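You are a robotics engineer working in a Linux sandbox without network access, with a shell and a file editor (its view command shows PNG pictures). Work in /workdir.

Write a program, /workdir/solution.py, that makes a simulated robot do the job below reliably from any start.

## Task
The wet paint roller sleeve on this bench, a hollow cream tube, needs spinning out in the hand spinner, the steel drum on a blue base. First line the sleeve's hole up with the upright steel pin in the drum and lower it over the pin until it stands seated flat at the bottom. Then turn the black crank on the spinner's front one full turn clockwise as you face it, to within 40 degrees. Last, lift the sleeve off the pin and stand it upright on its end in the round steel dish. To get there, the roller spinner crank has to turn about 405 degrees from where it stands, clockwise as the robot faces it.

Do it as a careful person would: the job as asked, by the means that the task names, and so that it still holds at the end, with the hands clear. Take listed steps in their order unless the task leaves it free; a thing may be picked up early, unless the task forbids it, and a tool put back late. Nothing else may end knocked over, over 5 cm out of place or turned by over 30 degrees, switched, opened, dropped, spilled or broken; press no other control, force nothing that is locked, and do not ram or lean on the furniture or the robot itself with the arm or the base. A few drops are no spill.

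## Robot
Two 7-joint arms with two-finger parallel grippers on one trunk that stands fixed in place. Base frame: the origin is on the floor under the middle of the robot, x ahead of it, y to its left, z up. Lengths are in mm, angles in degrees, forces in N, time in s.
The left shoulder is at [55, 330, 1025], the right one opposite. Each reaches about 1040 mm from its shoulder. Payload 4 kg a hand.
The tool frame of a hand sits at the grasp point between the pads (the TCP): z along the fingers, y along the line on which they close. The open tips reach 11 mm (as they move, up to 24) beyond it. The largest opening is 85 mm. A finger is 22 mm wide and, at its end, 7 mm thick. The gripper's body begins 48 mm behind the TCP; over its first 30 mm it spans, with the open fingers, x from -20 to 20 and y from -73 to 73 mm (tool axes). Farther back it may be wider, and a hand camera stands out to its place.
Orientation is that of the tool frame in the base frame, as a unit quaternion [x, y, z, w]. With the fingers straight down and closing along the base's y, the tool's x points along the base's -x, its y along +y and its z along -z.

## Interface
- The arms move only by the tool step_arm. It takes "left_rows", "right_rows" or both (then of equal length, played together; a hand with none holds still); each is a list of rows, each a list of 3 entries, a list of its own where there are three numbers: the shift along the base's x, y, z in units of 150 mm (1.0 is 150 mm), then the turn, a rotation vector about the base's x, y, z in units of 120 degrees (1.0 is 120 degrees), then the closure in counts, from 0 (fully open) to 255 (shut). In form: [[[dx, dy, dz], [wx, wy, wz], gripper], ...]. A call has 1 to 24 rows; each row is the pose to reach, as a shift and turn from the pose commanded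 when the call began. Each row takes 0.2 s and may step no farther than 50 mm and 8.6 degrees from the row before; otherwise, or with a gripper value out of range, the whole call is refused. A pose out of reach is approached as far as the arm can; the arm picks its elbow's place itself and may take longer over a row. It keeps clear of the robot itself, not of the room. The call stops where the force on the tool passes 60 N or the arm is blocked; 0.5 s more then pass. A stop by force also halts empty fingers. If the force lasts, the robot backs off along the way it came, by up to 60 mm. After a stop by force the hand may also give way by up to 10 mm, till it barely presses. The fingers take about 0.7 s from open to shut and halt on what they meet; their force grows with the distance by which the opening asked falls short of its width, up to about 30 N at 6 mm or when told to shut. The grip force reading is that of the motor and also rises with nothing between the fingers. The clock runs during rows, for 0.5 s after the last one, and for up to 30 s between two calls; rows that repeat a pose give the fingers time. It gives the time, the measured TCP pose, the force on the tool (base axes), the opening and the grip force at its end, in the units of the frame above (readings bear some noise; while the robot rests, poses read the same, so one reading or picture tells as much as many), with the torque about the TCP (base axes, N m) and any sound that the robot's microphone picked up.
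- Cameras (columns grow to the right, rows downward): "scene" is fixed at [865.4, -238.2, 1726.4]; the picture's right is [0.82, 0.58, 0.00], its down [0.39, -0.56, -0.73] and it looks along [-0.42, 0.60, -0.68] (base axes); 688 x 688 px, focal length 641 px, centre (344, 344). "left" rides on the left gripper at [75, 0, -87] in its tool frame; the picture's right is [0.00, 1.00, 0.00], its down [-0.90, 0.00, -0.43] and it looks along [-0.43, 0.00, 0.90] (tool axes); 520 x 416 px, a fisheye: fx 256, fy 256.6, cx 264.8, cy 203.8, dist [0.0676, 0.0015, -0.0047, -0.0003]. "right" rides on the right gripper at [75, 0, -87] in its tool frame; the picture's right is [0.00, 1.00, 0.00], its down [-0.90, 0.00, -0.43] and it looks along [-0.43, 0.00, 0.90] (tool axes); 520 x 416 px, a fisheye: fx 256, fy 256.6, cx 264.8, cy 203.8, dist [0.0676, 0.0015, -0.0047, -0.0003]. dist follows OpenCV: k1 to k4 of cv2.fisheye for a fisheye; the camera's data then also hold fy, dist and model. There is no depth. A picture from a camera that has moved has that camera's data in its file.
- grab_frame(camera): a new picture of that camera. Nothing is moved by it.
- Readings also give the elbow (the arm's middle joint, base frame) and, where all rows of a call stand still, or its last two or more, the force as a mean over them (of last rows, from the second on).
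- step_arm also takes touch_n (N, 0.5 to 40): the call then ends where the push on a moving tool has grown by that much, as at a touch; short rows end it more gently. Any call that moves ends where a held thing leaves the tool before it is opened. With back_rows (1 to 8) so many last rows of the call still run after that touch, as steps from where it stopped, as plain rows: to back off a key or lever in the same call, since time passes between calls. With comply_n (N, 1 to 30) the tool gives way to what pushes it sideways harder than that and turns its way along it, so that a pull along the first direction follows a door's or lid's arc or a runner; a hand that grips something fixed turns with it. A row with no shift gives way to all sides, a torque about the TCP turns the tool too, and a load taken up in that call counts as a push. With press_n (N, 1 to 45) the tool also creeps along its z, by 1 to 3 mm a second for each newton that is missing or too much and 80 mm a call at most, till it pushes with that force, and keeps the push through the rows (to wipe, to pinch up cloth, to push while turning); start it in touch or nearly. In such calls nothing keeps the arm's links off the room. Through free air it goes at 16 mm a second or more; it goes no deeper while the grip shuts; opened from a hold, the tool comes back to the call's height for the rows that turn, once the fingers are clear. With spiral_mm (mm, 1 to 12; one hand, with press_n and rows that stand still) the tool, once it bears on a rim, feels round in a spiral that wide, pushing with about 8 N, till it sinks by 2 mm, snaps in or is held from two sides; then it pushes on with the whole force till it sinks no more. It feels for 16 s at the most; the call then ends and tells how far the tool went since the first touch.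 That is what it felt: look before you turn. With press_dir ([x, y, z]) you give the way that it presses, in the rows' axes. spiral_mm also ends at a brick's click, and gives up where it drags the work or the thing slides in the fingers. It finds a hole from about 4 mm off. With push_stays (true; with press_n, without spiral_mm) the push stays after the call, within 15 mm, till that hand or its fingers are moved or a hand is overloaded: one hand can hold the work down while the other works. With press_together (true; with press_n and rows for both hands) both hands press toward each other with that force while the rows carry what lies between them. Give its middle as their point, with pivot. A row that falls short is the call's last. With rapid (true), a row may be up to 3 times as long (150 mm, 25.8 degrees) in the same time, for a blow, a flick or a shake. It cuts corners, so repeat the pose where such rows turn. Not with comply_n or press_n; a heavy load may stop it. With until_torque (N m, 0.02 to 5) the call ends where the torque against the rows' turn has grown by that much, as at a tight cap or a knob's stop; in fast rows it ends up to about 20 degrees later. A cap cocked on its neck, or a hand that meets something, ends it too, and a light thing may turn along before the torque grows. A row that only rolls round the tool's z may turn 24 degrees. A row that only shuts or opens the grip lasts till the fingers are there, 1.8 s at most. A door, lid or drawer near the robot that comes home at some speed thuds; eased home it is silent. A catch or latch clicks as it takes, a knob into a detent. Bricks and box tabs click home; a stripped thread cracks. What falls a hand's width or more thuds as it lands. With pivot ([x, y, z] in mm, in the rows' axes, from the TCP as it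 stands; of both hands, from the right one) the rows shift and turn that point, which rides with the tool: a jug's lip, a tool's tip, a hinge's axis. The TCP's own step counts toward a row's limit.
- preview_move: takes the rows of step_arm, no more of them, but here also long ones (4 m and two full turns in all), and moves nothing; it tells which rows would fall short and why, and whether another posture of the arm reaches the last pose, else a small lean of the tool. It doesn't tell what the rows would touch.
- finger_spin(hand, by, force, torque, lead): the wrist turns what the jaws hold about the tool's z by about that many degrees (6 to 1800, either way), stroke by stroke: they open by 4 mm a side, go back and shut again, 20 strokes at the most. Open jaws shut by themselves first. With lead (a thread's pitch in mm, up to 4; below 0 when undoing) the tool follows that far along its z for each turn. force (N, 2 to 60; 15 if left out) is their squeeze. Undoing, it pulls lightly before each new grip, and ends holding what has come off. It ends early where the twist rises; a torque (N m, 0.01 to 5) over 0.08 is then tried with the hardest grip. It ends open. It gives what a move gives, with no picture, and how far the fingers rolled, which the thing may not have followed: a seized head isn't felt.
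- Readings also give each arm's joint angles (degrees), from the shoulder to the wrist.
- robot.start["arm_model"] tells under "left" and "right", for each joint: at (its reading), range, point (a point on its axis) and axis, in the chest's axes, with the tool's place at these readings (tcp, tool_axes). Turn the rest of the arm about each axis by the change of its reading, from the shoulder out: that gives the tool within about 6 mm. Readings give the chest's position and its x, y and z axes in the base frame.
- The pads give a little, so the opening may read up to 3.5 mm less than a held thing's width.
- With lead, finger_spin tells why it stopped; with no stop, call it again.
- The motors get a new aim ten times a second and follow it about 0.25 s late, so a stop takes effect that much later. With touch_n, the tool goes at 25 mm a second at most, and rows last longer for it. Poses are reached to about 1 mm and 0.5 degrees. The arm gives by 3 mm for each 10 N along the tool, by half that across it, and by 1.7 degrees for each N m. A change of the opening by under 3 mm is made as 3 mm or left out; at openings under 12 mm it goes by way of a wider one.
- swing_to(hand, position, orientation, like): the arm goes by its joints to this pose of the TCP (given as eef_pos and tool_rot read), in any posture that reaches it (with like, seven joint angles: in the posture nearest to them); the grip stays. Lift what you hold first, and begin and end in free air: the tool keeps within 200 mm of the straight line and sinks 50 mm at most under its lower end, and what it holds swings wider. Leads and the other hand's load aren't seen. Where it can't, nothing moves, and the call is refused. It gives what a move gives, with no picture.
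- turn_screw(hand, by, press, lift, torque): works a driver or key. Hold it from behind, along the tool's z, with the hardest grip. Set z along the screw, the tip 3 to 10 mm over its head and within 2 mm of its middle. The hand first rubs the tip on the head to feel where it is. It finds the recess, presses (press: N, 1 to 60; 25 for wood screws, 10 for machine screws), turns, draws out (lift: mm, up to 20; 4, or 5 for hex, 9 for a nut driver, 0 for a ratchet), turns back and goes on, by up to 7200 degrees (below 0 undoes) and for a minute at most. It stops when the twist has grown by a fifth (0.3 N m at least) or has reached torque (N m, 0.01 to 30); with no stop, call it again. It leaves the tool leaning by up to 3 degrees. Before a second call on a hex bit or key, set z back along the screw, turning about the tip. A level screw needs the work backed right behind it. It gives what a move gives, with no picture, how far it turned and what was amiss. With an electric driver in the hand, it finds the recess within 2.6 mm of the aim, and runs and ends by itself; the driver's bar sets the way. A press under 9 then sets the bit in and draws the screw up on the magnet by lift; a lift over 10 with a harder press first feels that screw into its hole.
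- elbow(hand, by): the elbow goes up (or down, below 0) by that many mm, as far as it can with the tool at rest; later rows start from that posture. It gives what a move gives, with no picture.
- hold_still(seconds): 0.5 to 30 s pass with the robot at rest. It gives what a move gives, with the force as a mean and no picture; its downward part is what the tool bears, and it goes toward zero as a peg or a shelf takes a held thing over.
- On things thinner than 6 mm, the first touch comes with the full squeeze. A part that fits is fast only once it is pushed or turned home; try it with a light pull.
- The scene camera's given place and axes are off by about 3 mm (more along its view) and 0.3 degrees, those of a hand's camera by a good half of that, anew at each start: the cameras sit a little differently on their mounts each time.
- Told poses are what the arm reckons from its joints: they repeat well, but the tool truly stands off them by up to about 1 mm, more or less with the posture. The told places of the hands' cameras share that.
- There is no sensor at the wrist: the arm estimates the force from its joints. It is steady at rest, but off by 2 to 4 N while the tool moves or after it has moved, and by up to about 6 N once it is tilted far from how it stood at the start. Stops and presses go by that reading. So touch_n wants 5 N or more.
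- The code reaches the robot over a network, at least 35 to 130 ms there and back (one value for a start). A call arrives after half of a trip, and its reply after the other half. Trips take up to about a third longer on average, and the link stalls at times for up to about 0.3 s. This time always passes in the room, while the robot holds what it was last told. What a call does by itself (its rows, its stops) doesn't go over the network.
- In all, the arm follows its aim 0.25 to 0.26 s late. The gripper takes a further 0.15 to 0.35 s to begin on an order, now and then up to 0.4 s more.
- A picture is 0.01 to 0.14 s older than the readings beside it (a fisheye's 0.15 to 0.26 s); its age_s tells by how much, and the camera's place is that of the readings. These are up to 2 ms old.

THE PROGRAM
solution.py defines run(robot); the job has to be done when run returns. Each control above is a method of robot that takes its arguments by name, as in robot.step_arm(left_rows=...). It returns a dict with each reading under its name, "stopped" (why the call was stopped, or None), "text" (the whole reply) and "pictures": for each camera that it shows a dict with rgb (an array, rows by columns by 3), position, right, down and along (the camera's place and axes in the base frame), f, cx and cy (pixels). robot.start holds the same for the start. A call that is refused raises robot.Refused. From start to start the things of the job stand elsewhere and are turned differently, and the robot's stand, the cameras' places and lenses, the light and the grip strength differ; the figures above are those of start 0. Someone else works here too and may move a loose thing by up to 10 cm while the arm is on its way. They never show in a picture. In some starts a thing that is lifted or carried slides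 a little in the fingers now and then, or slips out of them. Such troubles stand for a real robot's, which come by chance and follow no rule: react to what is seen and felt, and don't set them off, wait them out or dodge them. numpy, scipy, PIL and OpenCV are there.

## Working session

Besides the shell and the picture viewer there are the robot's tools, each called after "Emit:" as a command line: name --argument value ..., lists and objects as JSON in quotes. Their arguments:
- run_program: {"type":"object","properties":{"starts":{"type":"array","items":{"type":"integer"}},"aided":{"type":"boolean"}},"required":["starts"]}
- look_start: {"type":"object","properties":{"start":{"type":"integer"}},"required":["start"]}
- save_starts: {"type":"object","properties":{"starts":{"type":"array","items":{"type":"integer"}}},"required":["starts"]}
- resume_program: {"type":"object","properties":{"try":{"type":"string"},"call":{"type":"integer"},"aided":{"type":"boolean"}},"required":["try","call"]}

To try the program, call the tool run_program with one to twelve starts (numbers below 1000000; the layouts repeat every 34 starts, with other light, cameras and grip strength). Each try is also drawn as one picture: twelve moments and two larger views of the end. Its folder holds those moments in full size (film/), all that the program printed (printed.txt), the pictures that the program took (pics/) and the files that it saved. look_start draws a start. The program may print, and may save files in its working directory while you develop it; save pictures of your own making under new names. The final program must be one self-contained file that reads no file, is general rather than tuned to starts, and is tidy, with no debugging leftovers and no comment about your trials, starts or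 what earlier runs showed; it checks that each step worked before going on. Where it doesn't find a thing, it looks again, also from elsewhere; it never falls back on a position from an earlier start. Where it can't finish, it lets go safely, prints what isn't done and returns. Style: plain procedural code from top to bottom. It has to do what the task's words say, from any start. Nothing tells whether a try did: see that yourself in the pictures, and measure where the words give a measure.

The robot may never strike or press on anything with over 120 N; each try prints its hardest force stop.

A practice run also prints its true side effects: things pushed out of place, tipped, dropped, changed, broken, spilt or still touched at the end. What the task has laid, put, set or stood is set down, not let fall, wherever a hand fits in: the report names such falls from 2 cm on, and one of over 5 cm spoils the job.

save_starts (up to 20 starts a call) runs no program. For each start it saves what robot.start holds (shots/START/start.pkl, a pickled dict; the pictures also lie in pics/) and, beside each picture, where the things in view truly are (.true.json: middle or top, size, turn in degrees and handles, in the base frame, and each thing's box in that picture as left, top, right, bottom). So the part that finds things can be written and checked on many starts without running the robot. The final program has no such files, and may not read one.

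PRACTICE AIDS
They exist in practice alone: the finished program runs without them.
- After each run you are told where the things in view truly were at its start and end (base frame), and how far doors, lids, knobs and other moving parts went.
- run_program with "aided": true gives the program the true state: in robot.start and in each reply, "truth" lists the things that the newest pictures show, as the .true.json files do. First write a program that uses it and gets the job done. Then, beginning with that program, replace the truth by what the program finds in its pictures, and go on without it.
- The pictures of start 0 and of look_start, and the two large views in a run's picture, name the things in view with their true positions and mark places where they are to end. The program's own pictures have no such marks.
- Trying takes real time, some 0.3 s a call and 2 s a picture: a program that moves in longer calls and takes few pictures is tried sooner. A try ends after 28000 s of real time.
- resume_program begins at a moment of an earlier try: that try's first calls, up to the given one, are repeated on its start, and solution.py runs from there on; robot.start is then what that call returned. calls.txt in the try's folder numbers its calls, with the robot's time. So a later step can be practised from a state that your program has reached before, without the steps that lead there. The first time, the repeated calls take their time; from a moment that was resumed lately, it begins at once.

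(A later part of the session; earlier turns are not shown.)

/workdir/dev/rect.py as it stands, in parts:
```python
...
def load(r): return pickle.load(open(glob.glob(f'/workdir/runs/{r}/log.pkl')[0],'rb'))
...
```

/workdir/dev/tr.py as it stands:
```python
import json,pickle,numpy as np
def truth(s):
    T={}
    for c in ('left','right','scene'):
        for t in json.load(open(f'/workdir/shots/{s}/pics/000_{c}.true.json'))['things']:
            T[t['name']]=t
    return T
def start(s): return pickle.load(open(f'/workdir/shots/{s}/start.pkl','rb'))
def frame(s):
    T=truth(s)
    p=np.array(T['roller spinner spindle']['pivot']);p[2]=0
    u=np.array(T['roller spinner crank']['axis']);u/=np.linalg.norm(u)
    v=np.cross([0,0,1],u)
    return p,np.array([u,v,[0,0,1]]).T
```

```bash
cd /workdir/runs; for r in 007_start1 007_start27 008_start25; do echo == $r; cut -c1-170 $r/out.txt | head -42; done
```

```text
== 007_start1
plan 1.5 76 1 az -30 41.0 cpu 0.1 pred [-12.   2. -13.  90.  41.  79. -81.]
pinlook t 6.1 None [   0.     0.  1200.5] F [-0.8, 2.8, -2.0] w 85.0 0.2 [-10.   2. -11.  90.  41.  79. -80.]
plan 1.7 34 3 az 75 41.0 cpu 0.2 pred [-24.  19.  -8.  84. -34.  52.  63.]
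hover t 10.3 None [  44.3  260.3 1120.3] F [1.5, 1.6, -1.0] w 85.0 0.1 [-35.  20. -23.  84. -26.  50.  57.]
down t 12.2 None [  44.2  260.9 1037. ] F [1.3, 1.2, -1.2] w 85.0 0.1 [-37.  25. -26.  94. -30.  36.  66.]
(106,) 51.9/3.2 51.5/1.5 lift None 51.1/1.7 dz -0 tilt 0 wt -0.4 wait 53.4/2.9 dz -12 tilt 1 53.4/2.9 dz -12 tilt 1
(112,) 49.9/3.7 49.5/3.9 lift None 49.1/2.8 dz -2 tilt 1 wt 1.6 wait 49.1/3.2 dz -2 tilt 1 49.1/3.2 dz -2 tilt 1
(118,) 49.1/4.9 48.0/4.9 lift None 48.0/4.0 dz -1 tilt 0 wt 1.3 wait 48.0/3.8 dz -1 tilt 0 48.0/3.8 dz -1 tilt 0
(124,) 47.6/7.0 46.4/6.0 lift None 46.0/6.1 dz -2 tilt 0 wt 3.3 wait 46.0/4.6 dz -1 tilt 0 46.0/4.6 dz -1 tilt 0
(140, 118, 108) 43.7/9.6 42.9/9.4 lift None 42.5/8.8 dz -2 tilt 0 wt 1.3 wait 42.5/8.7 dz -1 tilt 0 -> 118 47.6/3.3 dz -12 tilt 0 -> 108 47.6/3.0 dz -12 tilt 0 47.6/3.0 d
(255, 112) 42.9/17.5 37.4/18.6 lift None 40.6/1.0 dz -2 tilt 1 wt 4.3 wait 37.1/18.9 dz -3 tilt 1 -> 112 48.8/2.3 dz -12 tilt 0 48.8/2.3 dz -12 tilt 0
shut t 111.7 None [  44.2  261.4 1038.6] F [1.2, 1.8, -0.7] w 48.8 4.0 [-36.  25. -26.  94. -30.  37.  65.]
lift t 113.2 None [  44.5  260.6 1099.3] F [-0.1, 0.1, -3.1] w 48.0 2.3 [-35.  21. -24.  86. -27.  47.  59.]
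plan 2.0 28 3 az -45 41.0 cpu 0.1 pred [  9.  10.  10.  63.  40. 102. -79.]
overpin t 117.8 None [  -0.6    0.2 1296.2] F [0.5, 1.5, 0.4] w 48.0 2.5 [  9.  10.  10.  64.  41. 102. -79.]
{'name': 'wet roller sleeve', 'centre': [437.0, -529.0, 1221.0], 'size': [58.0, 58.0, 180.0], 'yaw': -158.0, 'tilt': 3, 'foot_top_z': [1129.0, 1313.0]}
seat dz -6 tilt 2 t 119.3 stopped in row 3 ( [   0.6    0.2 1295.5] F [-1.2, 1.1, -1.9] w 48.8 3.8 [  9.  10.  10.  63.  41. 102. -79.]
seat t 119.3 stopped in row 3 ( [   0.6    0.2 1295.5] F [-1.2, 1.1, -1.9] w 48.8 3.8 [  9.  10.  10.  63.  41. 102. -79.]
open t 121.0 None [   0.     0.6 1295.4] F [-1.0, 0.6, -1.7] w 85.0 0.0 [  9.  11.  10.  62.  40. 103. -78.]
plan 10.5 8 11 az 0 20.0 cpu 1.1 pred [ 20. -26.  12. 116.  22.  78. -55.]
crankhover t 126.3 None [-188.6  -42.8 1108.2] F [0.0, 0.6, -0.1] w 85.0 0.0 [ 20. -26.  13. 116.  22.  78. -55.]
crankshut t 129.8 None [-188.2  -42.6 1028.9] F [0.5, -2.0, 0.1] w 21.4 6.9 [ 20. -24.  15. 130.  24.  62. -60.]
crank 0 true -3.9 t 131.4 None [-188.2  -59.8  985.7] F [2.4, -0.7, 1.5] w 21.4 8.1 [ 18. -24.  18. 138.  27.  53. -60.]
crank 45 true 44.0 t 133.2 None [-188.4  -42.9  933.9] F [-1.9, -0.5, -0.2] w 21.4 8.6 [  4. -13.   8. 145.  26.  36. -61.]
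crank 90 true 90.1 t 135.3 None [-188.7    0.1  911.3] F [-3.0, -2.1, -1.2] w 21.4 7.8 [-40.  -4. -41. 144.  25.  28. -68.]
crank 135 true 134.0 t 137.1 None [-188.7   41.9  929.2] F [-3.6, -2.7, -0.8] w 21.4 8.1 [-36.  -1. -47. 137.  27.  36. -77.]
crank 180 true 175.6 t 138.8 None [-188.9   59.9  972.2] F [-1.7, 0.9, -2.7] w 21.4 8.1 [-34.  -6. -44. 129.  17.  45. -66.]
crank 225 true 223.3 t 140.6 None [-188.8   44.  1024.5] F [-0.1, 3.9, -1.1] w 21.4 8.6 [-34. -14. -35. 123.   8.  54. -50.]
crank 270 true 268.0 t 142.4 None [-187.8    2.1 1048. ] F [2.8, 4.8, -1.2] w 21.8 9.2 [-32. -21. -23. 124.   4.  59. -38.]
crank 315 true 313.8 t 144.2 None [-187.9  -41.5 1028.8] F [3.2, 1.5, 0.5] w 21.4 8.8 [-31. -23. -14. 130.   4.  55. -30.]
crank 352 true 349.7 t 146.0 None [-188.4  -59.1  994.7] F [1.8, 1.6, 0.6] w 21.1 8.2 [-32. -22. -12. 136.   5.  48. -28.]
349.8 {'name': 'wet roller sleeve', 'centre': [373.0, -855.0, 27.0], 'size': [58.0, 58.0, 180.0], 'yaw': 45.0, 'tilt': 90, 'foot_top_z': [-11.0, 65.0]}
== 007_start27
plan 0.4 76 1 az 30 41.0 cpu 0.1 pred [-40.   8.  -4.  83.  42.  85. -86.]
pinlook t 4.6 None [   0.1   -0.3 1199.9] F [-1.6, -2.1, -1.4] w 85.3 0.1 [-39.   8.  -2.  83.  41.  85. -86.]
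plan 0.5 37 3 az 90 41.0 cpu 0.1 pred [ -62.   30.   16.   67.   32.   93. -103.]
hover t 7.8 None [  99.9  233.9 1120.8] F [2.8, -1.1, -0.5] w 85.3 0.0 [ -63.   30.   16.   66.   32.   94. -103.]
down t 9.6 None [ 100.   234.9 1038. ] F [3.6, -1.7, 0.3] w 85.3 0.1 [ -62.   33.   15.   77.   32.   83. -112.]
(106,) 50.4/2.5 50.4/2.5 lift None 50.0/1.2 dz -0 tilt 1 wt 1.9 wait 50.0/1.6 dz -1 tilt 0 50.0/1.6 dz -1 tilt 0
(112,) 49.1/2.7 48.3/3.7 lift None 48.1/3.3 dz -0 tilt 0 wt 2.1 wait 48.1/1.8 dz -0 tilt 1 48.1/1.8 dz -0 tilt 1
(118,) 47.7/4.3 46.4/3.9 lift stopped in row 2 (left hand): the held thing left the tool; the commanded pose is now the measured one 47.2/3.9 dz -10 tilt 1 wt -2.1 wait 4
(124,) 44.1/7.2 47.7/2.4 lift None 44.7/4.5 dz 1 tilt 2 wt 3.8 wait 44.7/4.5 dz 2 tilt 2 44.7/4.5 dz 2 tilt 2
(140, 118, 108) 42.4/9.7 41.2/9.3 lift None 41.2/9.9 dz -2 tilt 1 wt -0.9 wait 41.2/9.6 dz -2 tilt 1 -> 118 47.2/3.5 dz -13 tilt 0 -> 108 49.1/1.7 dz -11 tilt 0 49.1/1.7 
(255, 112) 38.4/21.1 36.3/23.1 lift None 36.3/23.2 dz -2 tilt 1 wt 0.4 wait 36.3/23.0 dz -2 tilt 1 -> 112 48.7/1.5 dz -12 tilt 0 48.7/1.5 dz -12 tilt 0
shut t 112.4 stopped in row 3 ( [  99.5  234.8 1037.8] F [3.7, -1.6, -0.3] w 57.1 0.1 [ -62.   34.   17.   77.   31.   83. -110.]
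lift t 114.3 None [  99.9  234.8 1100.8] F [4.4, -1.8, -1.5] w 46.4 0.0 [ -62.   31.   18.   69.   31.   91. -104.]
plan 2.2 26 3 az 0 41.0 cpu 0.2 pred [-58.  -3. -12.  77.  28.  76. -44.]
overpin t 119.0 None [  -0.4   -0.  1294.7] F [-1.4, 0.4, -0.5] w 46.4 0.0 [-67.  -3. -21.  77.  27.  75. -44.]
{'name': 'wet roller sleeve', 'centre': [13.0, 831.0, 970.0], 'size': [58.0, 58.0, 180.0], 'yaw': 159.0, 'tilt': 0, 'foot_top_z': [880.0, 1060.0]}
seat dz -241 tilt 0 t 120.3 None [   1.     0.5 1279.4] F [2.4, -0.4, -0.1] w 46.4 0.2 [-67.  -3. -20.  80.  27.  72. -45.]
seat dz -232 tilt 0 t 121.3 None [  -0.1   -0.7 1270.4] F [0.7, -1.5, 1.5] w 46.4 0.0 [-67.  -3. -21.  82.  28.  72. -46.]
seat dz -212 tilt 0 t 123.0 None [   0.2    0.3 1250.3] F [-0.1, -1.8, 3.6] w 46.4 0.0 [-67.  -4. -20.  87.  27.  68. -47.]
seat dz -162 tilt 0 t 125.8 None [  -0.5    0.2 1199.5] F [1.0, 0.7, 1.2] w 46.4 0.2 [-67.  -5. -19.  96.  29.  59. -51.]
seat dz -112 tilt 0 t 128.4 None [   0.1   -0.1 1149.8] F [0.7, 0.8, 1.2] w 46.4 0.0 [-66.  -4. -20. 105.  34.  52. -59.]
seat t 128.4 None [   0.1   -0.1 1149.8] F [0.7, 0.8, 1.2] w 46.4 0.0 [-66.  -4. -20. 105.  34.  52. -59.]
open t 129.9 None [   0.1    0.1 1149.9] F [0.3, 0.7, 1.2] w 85.3 0.1 [-66.  -4. -20. 105.  34.  52. -59.]
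plan 8.9 9 11 az 0 20.0 cpu 1.0 pred [-58.  -7. -30. 104.  15.  73. -65.]
crankhover t 135.5 None [-187.2  -41.6 1108.4] F [-1.4, -2.3, 0.5] w 85.3 0.1 [-62.  -7. -33. 104.  14.  73. -64.]
crankshut t 138.6 None [-188.4  -42.2 1028.1] F [1.3, -0.7, 2.6] w 21.6 13.4 [-61.  -3. -35. 116.  19.  59. -73.]
crank 0 true -4.1 t 140.7 None [-188.2  -59.9  985.3] F [1.3, 1.0, 1.7] w 21.6 15.1 [-57.   4. -37. 120.  26.  53. -85.]
crank 45 true 43.6 t 142.8 None [-188.2  -43.4  933.8] F [4.2, 1.8, 0.3] w 21.6 13.1 [-59.   8. -39. 128.  35.  44. -94.]
crank 90 true 89.9 t 145.0 None [-188.5    0.1  910.8] F [4.8, 0.0, 0.7] w 21.2 12.6 [-62.   5. -36. 136.  37.  36. -93.]
crank 135 true 134.1 t 147.2 None [-188.4   41.9  929. ] F [5.7, -0.8, -1.1] w 21.6 13.1 [-67.  -4. -31. 139.  25.  35. -74.]
crank 180 true 175.3 t 148.8 None [-188.5   60.   971.2] F [6.5, -1.1, 0.1] w 21.6 13.1 [-68. -13. -24. 135.  13.  44. -55.]
crank 225 true 223.4 t 150.5 None [-188.6   43.7 1023. ] F [-2.0, -1.7, 0.4] w 21.6 13.6 [-66. -15. -24. 126.  10.  55. -52.]
crank 270 true 269.4 t 152.9 None [-188.2    0.6 1047.5] F [-4.0, -0.4, 0.7] w 22.1 15.1 [-65. -11. -30. 118.  13.  60. -60.]
crank 315 true 314.3 t 155.1 None [-187.7  -41.6 1029.4] F [-4.2, 0.6, 1.8] w 21.6 13.5 [-63.  -3. -37. 116.  19.  59. -73.]
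crank 352 true 349.3 t 156.8 None [-188.   -58.9  994.6] F [-1.1, 0.4, 2.8] w 21.2 13.0 [-60.   3. -39. 118.  25.  55. -83.]
349.3 {'name': 'wet roller sleeve', 'centre': [13.0, 831.0, 970.0], 'size': [58.0, 58.0, 180.0], 'yaw': 159.0, 'tilt': 0, 'foot_top_z': [880.0, 1060.0]}
plan 4.0 20 4 az 105 41.0 cpu 0.5 pred [ -75.   38.   -1.   52.   37.  109. -114.]
hover2 t 165.6 None [ 103.5  246.4 1119.8] F [2.2, -1.1, 0.1] w 85.3 0.1 [ -76.   38.   -1.   52.   37.  109. -114.]
shut2 t 168.0 None [ 103.   246.8 1160.3] F [2.3, -3.3, -1.0] w 47.2 0.0 [ -75.   38.    0.   44.   39.  115. -109.]
lift2 dz -172 tilt 0 t 170.3 None [ 103.4  247.4 1209.7] F [1.6, -1.3, -1.4] w 47.2 0.1 [-60.  46.  63.  32.   2. 118. -83.]
plan 3.2 42 3 az 90 41.0 cpu 0.3 pred [  43.   11.  112.  109.   28.   90. -113.]
overdish t 174.8 None [-158.7  234.3 1120.8] F [4.2, -2.2, -1.6] w 47.2 0.1 [  39.   14.  112.  110.   27.   88. -110.]
== 008_start25
plan 2.2 71 2 az 60 41.0 cpu 0.2 pred [ 12.  36.  56.  52. -72. 101.  81.]
pinlook t 7.7 None [  -0.8    0.5 1200.7] F [1.9, 0.2, 0.0] w 85.2 0.0 [ 11.  36.  55.  52. -71. 100.  81.]
plan 0.7 35 3 az 30 41.0 cpu 0.1 pred [ 47.  44.  67.  60. -66.  64.  41.]
hover t 10.2 None [  78.4  216.7 1119.6] F [-0.2, 2.2, -2.7] w 85.2 0.2 [ 47.  44.  67.  60. -66.  64.  40.]
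down t 12.9 None [  78.3  214.9 1037.9] F [0.0, -1.2, -0.3] w 85.2 0.2 [ 49.  47.  62.  72. -72.  54.  51.]
plan 1.0 27 2 az 0 41.0 cpu 0.1 pred [ 50.  30.  87.  56. -47.  79.  18.]
g 114 off 0 0 dz -4 tilt 1 t 22.4 None [   0.2   -0.4 1264. ] F [-2.3, 0.3, 1.3] w 48.8 4.5 [ 54.  30.  88.  64. -47.  73.  20.]
g 114 off 0 2 dz -4 tilt 1 t 27.3 None [   1.2    2.7 1264.2] F [-2.4, 2.2, -0.5] w 48.5 4.3 [ 54.  31.  88.  63. -47.  73.  20.]
g 114 off 0 -2 dz -4 tilt 1 t 32.2 None [   0.2   -0.4 1265. ] F [-2.3, 1.8, -1.0] w 48.8 4.0 [ 54.  30.  88.  63. -47.  73.  20.]
g 114 off 0 4 dz -4 tilt 1 t 35.9 stopped in row 6 ( [   0.3    4.3 1291.2] F [-0.9, 0.1, -0.7] w 48.5 4.0 [ 51.  30.  88.  57. -48.  78.  18.]
g 114 off 0 -4 dz -4 tilt 1 t 39.6 stopped in row 6 ( [  -0.3   -4.7 1291.7] F [-2.2, 0.7, 0.9] w 48.5 4.5 [ 50.  30.  87.  57. -47.  78.  18.]
g 114 off 4 0 dz -3 tilt 1 t 44.3 None [   3.6    0.4 1263.2] F [-1.7, 1.1, 0.1] w 48.8 4.5 [ 53.  30.  86.  63. -46.  73.  19.]
g 114 off -4 0 dz -3 tilt 1 t 49.3 None [  -2.9    0.1 1263.1] F [-1.7, 1.5, -0.9] w 48.8 4.4 [ 54.  29.  87.  64. -46.  72.  20.]
g 114 off 6.5 0 dz -4 tilt 1 t 54.4 None [   7.5    0.1 1262.7] F [-1.6, 0.1, -0.3] w 48.5 4.0 [ 52.  30.  86.  62. -46.  73.  19.]
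g 114 off -6.5 0 dz -3 tilt 1 t 58.2 stopped in row 5 ( [  -6.4    0.1 1291.4] F [-2.8, -0.9, -0.6] w 48.5 6.3 [ 52.  29.  87.  59. -45.  77.  18.]
seat dz -3 tilt 1 t 66.4 None [   0.6   -0.2 1163.1] F [-1.7, 0.6, -0.4] w 47.9 4.6 [ 59.  32.  85.  83. -49.  57.  28.]
grip 124 47.3/13.7
half t 73.1 None [  -0.6   -0.7 1231.2] F [-1.3, 0.9, -0.6] w 45.2 7.1 [ 57.  30.  87.  71. -46.  67.  22.]
g 124 off 0 0 dz -4 tilt 0 t 78.4 None [  -0.6   -0.4 1264. ] F [-2.3, 1.8, 0.0] w 45.2 7.6 [ 54.  29.  87.  64. -46.  72.  20.]
g 124 off 0 2 dz -4 tilt 1 t 83.4 None [   0.     2.2 1263.7] F [-1.1, -0.5, -0.5] w 45.2 7.2 [ 54.  30.  86.  64. -45.  72.  20.]
g 124 off 0 -2 dz -4 tilt 0 t 88.5 None [   0.1   -2.1 1264. ] F [-0.4, 1.0, 0.1] w 45.2 7.4 [ 54.  29.  87.  64. -45.  72.  19.]
g 124 off 0 4 dz -3 tilt 0 t 92.2 stopped in row 6 ( [  -1.7    3.6 1291.4] F [-0.4, 1.4, -0.1] w 45.2 7.8 [ 51.  29.  86.  58. -45.  77.  17.]
g 124 off 0 -4 dz -4 tilt 1 t 95.7 stopped in row 6 ( [  -0.5   -4.7 1290.8] F [-1.9, 0.3, 0.1] w 45.2 7.5 [ 50.  29.  85.  58. -45.  76.  18.]
g 124 off 4 0 dz -3 tilt 1 t 100.6 None [   2.6    0.6 1263.3] F [-1.5, 0.6, -1.0] w 45.2 7.3 [ 52.  29.  84.  63. -44.  72.  19.]
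g 124 off -4 0 dz -3 tilt 0 t 105.5 None [  -4.1   -0.4 1264.2] F [-1.7, 0.8, 1.4] w 45.2 6.4 [ 55.  29.  86.  64. -43.  71.  19.]
g 124 off 6.5 0 dz -4 tilt 1 t 109.3 stopped in row 6 ( [   5.2    0.5 1291.7] F [-0.6, -1.2, 0.8] w 45.2 7.6 [ 49.  29.  84.  57. -45.  76.  17.]
g 124 off -6.5 0 dz -4 tilt 1 t 114.1 None [  -7.    -0.4 1264. ] F [0.4, -0.6, 1.1] w 45.2 7.3 [ 55.  27.  85.  66. -42.  70.  19.]
seat dz -4 tilt 0 t 122.6 None [  -0.2   -0.5 1167.2] F [-2.7, -0.3, 3.5] w 46.4 9.8 [ 59.  30.  84.  82. -47.  56.  27.]
grip 136 46.1/28.4
half t 130.4 None [   0.    -0.1 1230.1] F [-0.3, 0.4, -1.1] w 42.0 9.8 [ 56.  29.  85.  70. -44.  66.  21.]
g 136 off 0 0 dz -7 tilt 0 t 135.9 None [  -1.9   -0.7 1267.4] F [-2.0, -1.4, -0.4] w 42.0 9.6 [ 53.  29.  85.  63. -44.  72.  19.]
g 136 off 0 2 dz -8 tilt 1 t 139.6 stopped in row 6 ( [  -1.5    2.1 1295.8] F [0.5, 1.1, -0.2] w 42.0 9.5 [ 50.  28.  83.  56. -43.  76.  16.]
g 136 off 0 -2 dz -7 tilt 1 t 144.3 None [  -0.8   -2.3 1268.4] F [-0.8, 0.6, -2.3] w 42.0 10.0 [ 52.  28.  83.  63. -42.  72.  18.]
g 136 off 0 4 dz -8 tilt 1 t 148.3 stopped in row 6 ( [  -1.4    3.1 1295.8] F [-3.3, 0.5, -0.3] w 42.0 9.9 [ 50.  28.  83.  56. -43.  77.  15.]
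g 136 off 0 -4 dz -8 tilt 1 t 153.1 None [  -1.8   -3.8 1268.1] F [-0.8, 1.6, -0.3] w 42.0 8.9 [ 53.  27.  83.  63. -42.  71.  18.]
g 136 off 4 0 dz -8 tilt 1 t 156.7 stopped in row 5 ( [   2.5   -1.2 1295.8] F [-3.3, 0.8, 1.4] w 42.0 9.8 [ 48.  28.  82.  56. -43.  76.  16.]
g 136 off -4 0 dz -8 tilt 1 t 161.6 None [  -5.2   -1.1 1269.3] F [-0.7, 1.4, -0.5] w 41.7 8.8 [ 54.  27.  83.  64. -40.  71.  17.]
g 136 off 6.5 0 dz -8 tilt 1 t 165.2 stopped in row 6 ( [   5.5   -1.  1296.3] F [-2.0, -1.8, -0.6] w 41.7 8.7 [ 48.  28.  81.  55. -43.  77.  15.]
g 136 off -6.5 0 dz -8 tilt 1 t 169.9 None [  -7.6   -1.1 1268.6] F [-1.2, -0.4, -1.5] w 41.7 8.1 [ 54.  26.  82.  64. -40.  70.  17.]
seat dz -8 tilt 0 t 178.6 None [  -2.4   -0.2 1171. ] F [0.1, 2.4, 6.8] w 43.5 15.2 [ 59.  28.  81.  83. -44.  54.  25.]
onpin 110 49.1/2.3
onpin 120 45.2/4.4
```

```bash
cd /workdir/dev; cat > show.py <<'EOF'
import sys,pickle,cv2,numpy as np,glob
ims=[]
for a in sys.argv[1:]:
    if a[0].isdigit():
        r,s=a.split(':');L=pickle.load(open(f'/workdir/runs/{int(r):03d}_start{s}/log.pkl','rb'));continue
    sc=a.endswith('@');a=a.rstrip('@')
    for i,(tag,c,p,n) in enumerate(L):
        if (tag==a and (c=='scene')==sc) or a=='#%d'%i:
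            im=p['rgb'][:,:,::-1].copy()
            if c=='scene': im=cv2.copyMakeBorder(cv2.resize(im,(416,416),interpolation=cv2.INTER_AREA),0,0,0,104,0)
            cv2.putText(im,'%d %s'%(i,tag),(5,20),0,0.6,(0,255,255),2);ims.append(im)
while len(ims)%3: ims.append(ims[0]*0)
cv2.imwrite('/workdir/dev/v.jpg',np.vstack([np.hstack(ims[i:i+3]) for i in range(0,len(ims),3)]))
EOF
python3 show.py 9:14 pinlook hover down lift overpin seat seated crankhover cranked overdish end
```

```text
(no output)
```

View /workdir/dev/v.jpg

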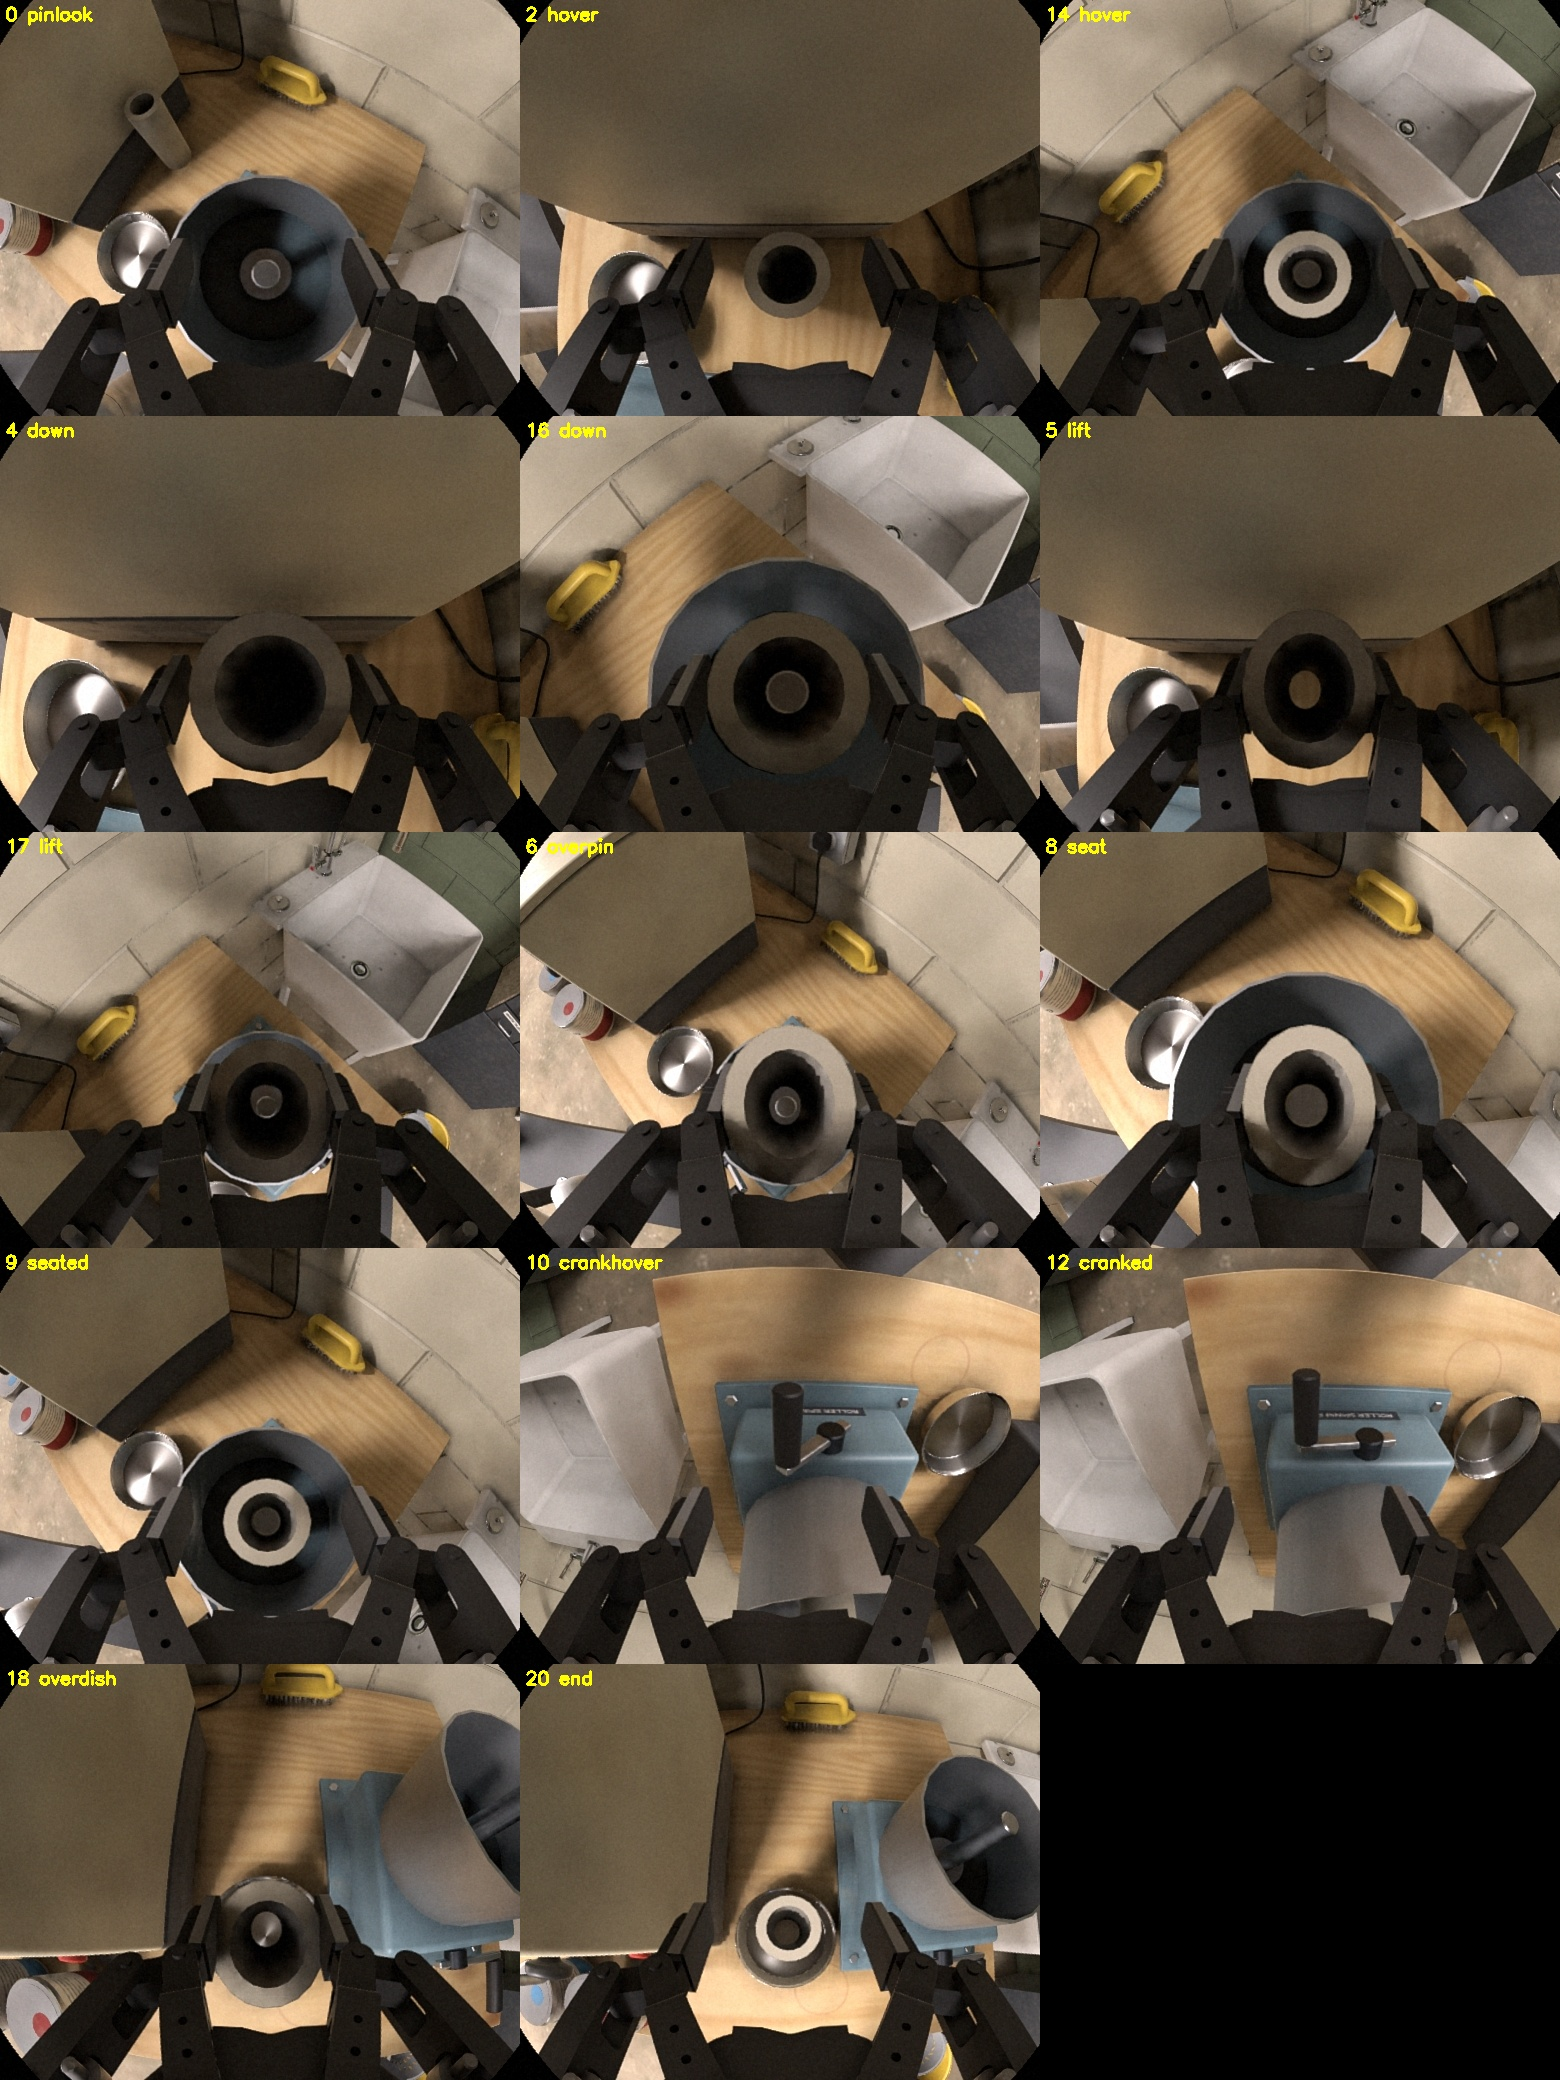

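```bash
cd /workdir/dev; cat > crop.py <<'EOF'
import sys,pickle,cv2,numpy as np,glob
ims=[]
tags=sys.argv[2].split(',');half=int(sys.argv[3]);k=float(sys.argv[4])
for d in sorted(glob.glob(f'/workdir/runs/{sys.argv[1]}/log.pkl')):
    for tag,c,p,n in pickle.load(open(d,'rb')):
        if tag in tags and c!='scene':
            im=p['rgb'][275-half:275+half,265-half:265+half,::-1]
            im=cv2.resize((255*(im/255.)**0.5).astype(np.uint8),None,fx=k,fy=k,interpolation=cv2.INTER_CUBIC)
            cv2.putText(im,d.split('/')[3][9:]+' '+tag,(5,20),0,0.6,(0,255,255),2);ims.append(im)
N=int(1560//ims[0].shape[1])
while len(ims)%N: ims.append(ims[0]*0)
cv2.imwrite('/workdir/dev/v.jpg',np.vstack([np.hstack(ims[i:i+N]) for i in range(0,len(ims),N)]))
EOF
python3 crop.py '009*' lift,overpin 32 4
```

```text
(no output)
```

View /workdir/dev/v.jpg

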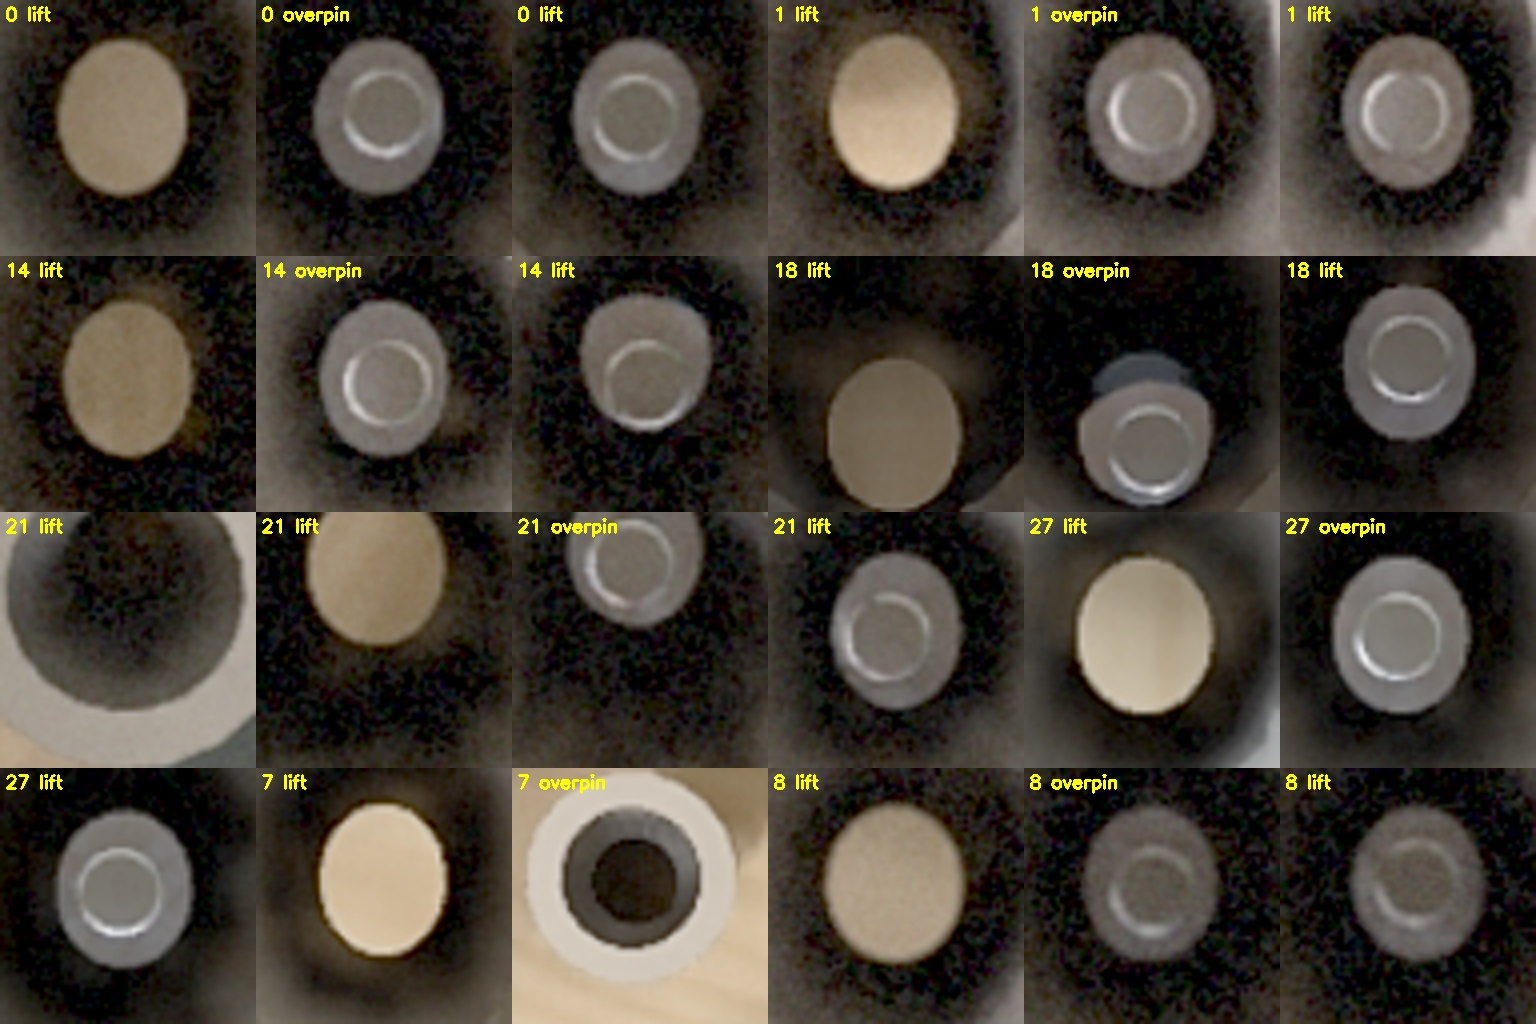

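```bash
cd /workdir/dev; python3 -c "
from tr import *
import cv2
ims=[]
for s in (2,5,9,12,16,20,23,29,33):
    im=cv2.resize(start(s)['pictures']['scene']['rgb'][:,:,::-1],(500,500),interpolation=cv2.INTER_AREA);cv2.putText(im,str(s),(5,20),0,0.6,(0,255,255),2);ims.append(im)
cv2.imwrite('v.jpg',np.vstack([np.hstack(ims[i:i+3]) for i in (0,3,6)]))
p=start(2)['pictures']
print({k:(type(v),getattr(v,'shape',v)) for k,v in p['left'].items()}); print(p['scene'].keys())
"; nproc
```

```text
{'position': (<class 'numpy.ndarray'>, (3,)), 'right': (<class 'numpy.ndarray'>, (3,)), 'down': (<class 'numpy.ndarray'>, (3,)), 'along': (<class 'numpy.ndarray'>, (3,)), 'f': (<class 'float'>, 256.0), 'cx': (<class 'float'>, 264.8), 'cy': (<class 'float'>, 203.8), 'fy': (<class 'float'>, 256.6), 'dist': (<class 'numpy.ndarray'>, (4,)), 'model': (<class 'str'>, 'fisheye'), 'age_s': (<class 'float'>, 0.197), 'rgb': (<class 'numpy.ndarray'>, (416, 520, 3))}
dict_keys(['position', 'right', 'down', 'along', 'f', 'cx', 'cy', 'age_s', 'rgb'])
2
```

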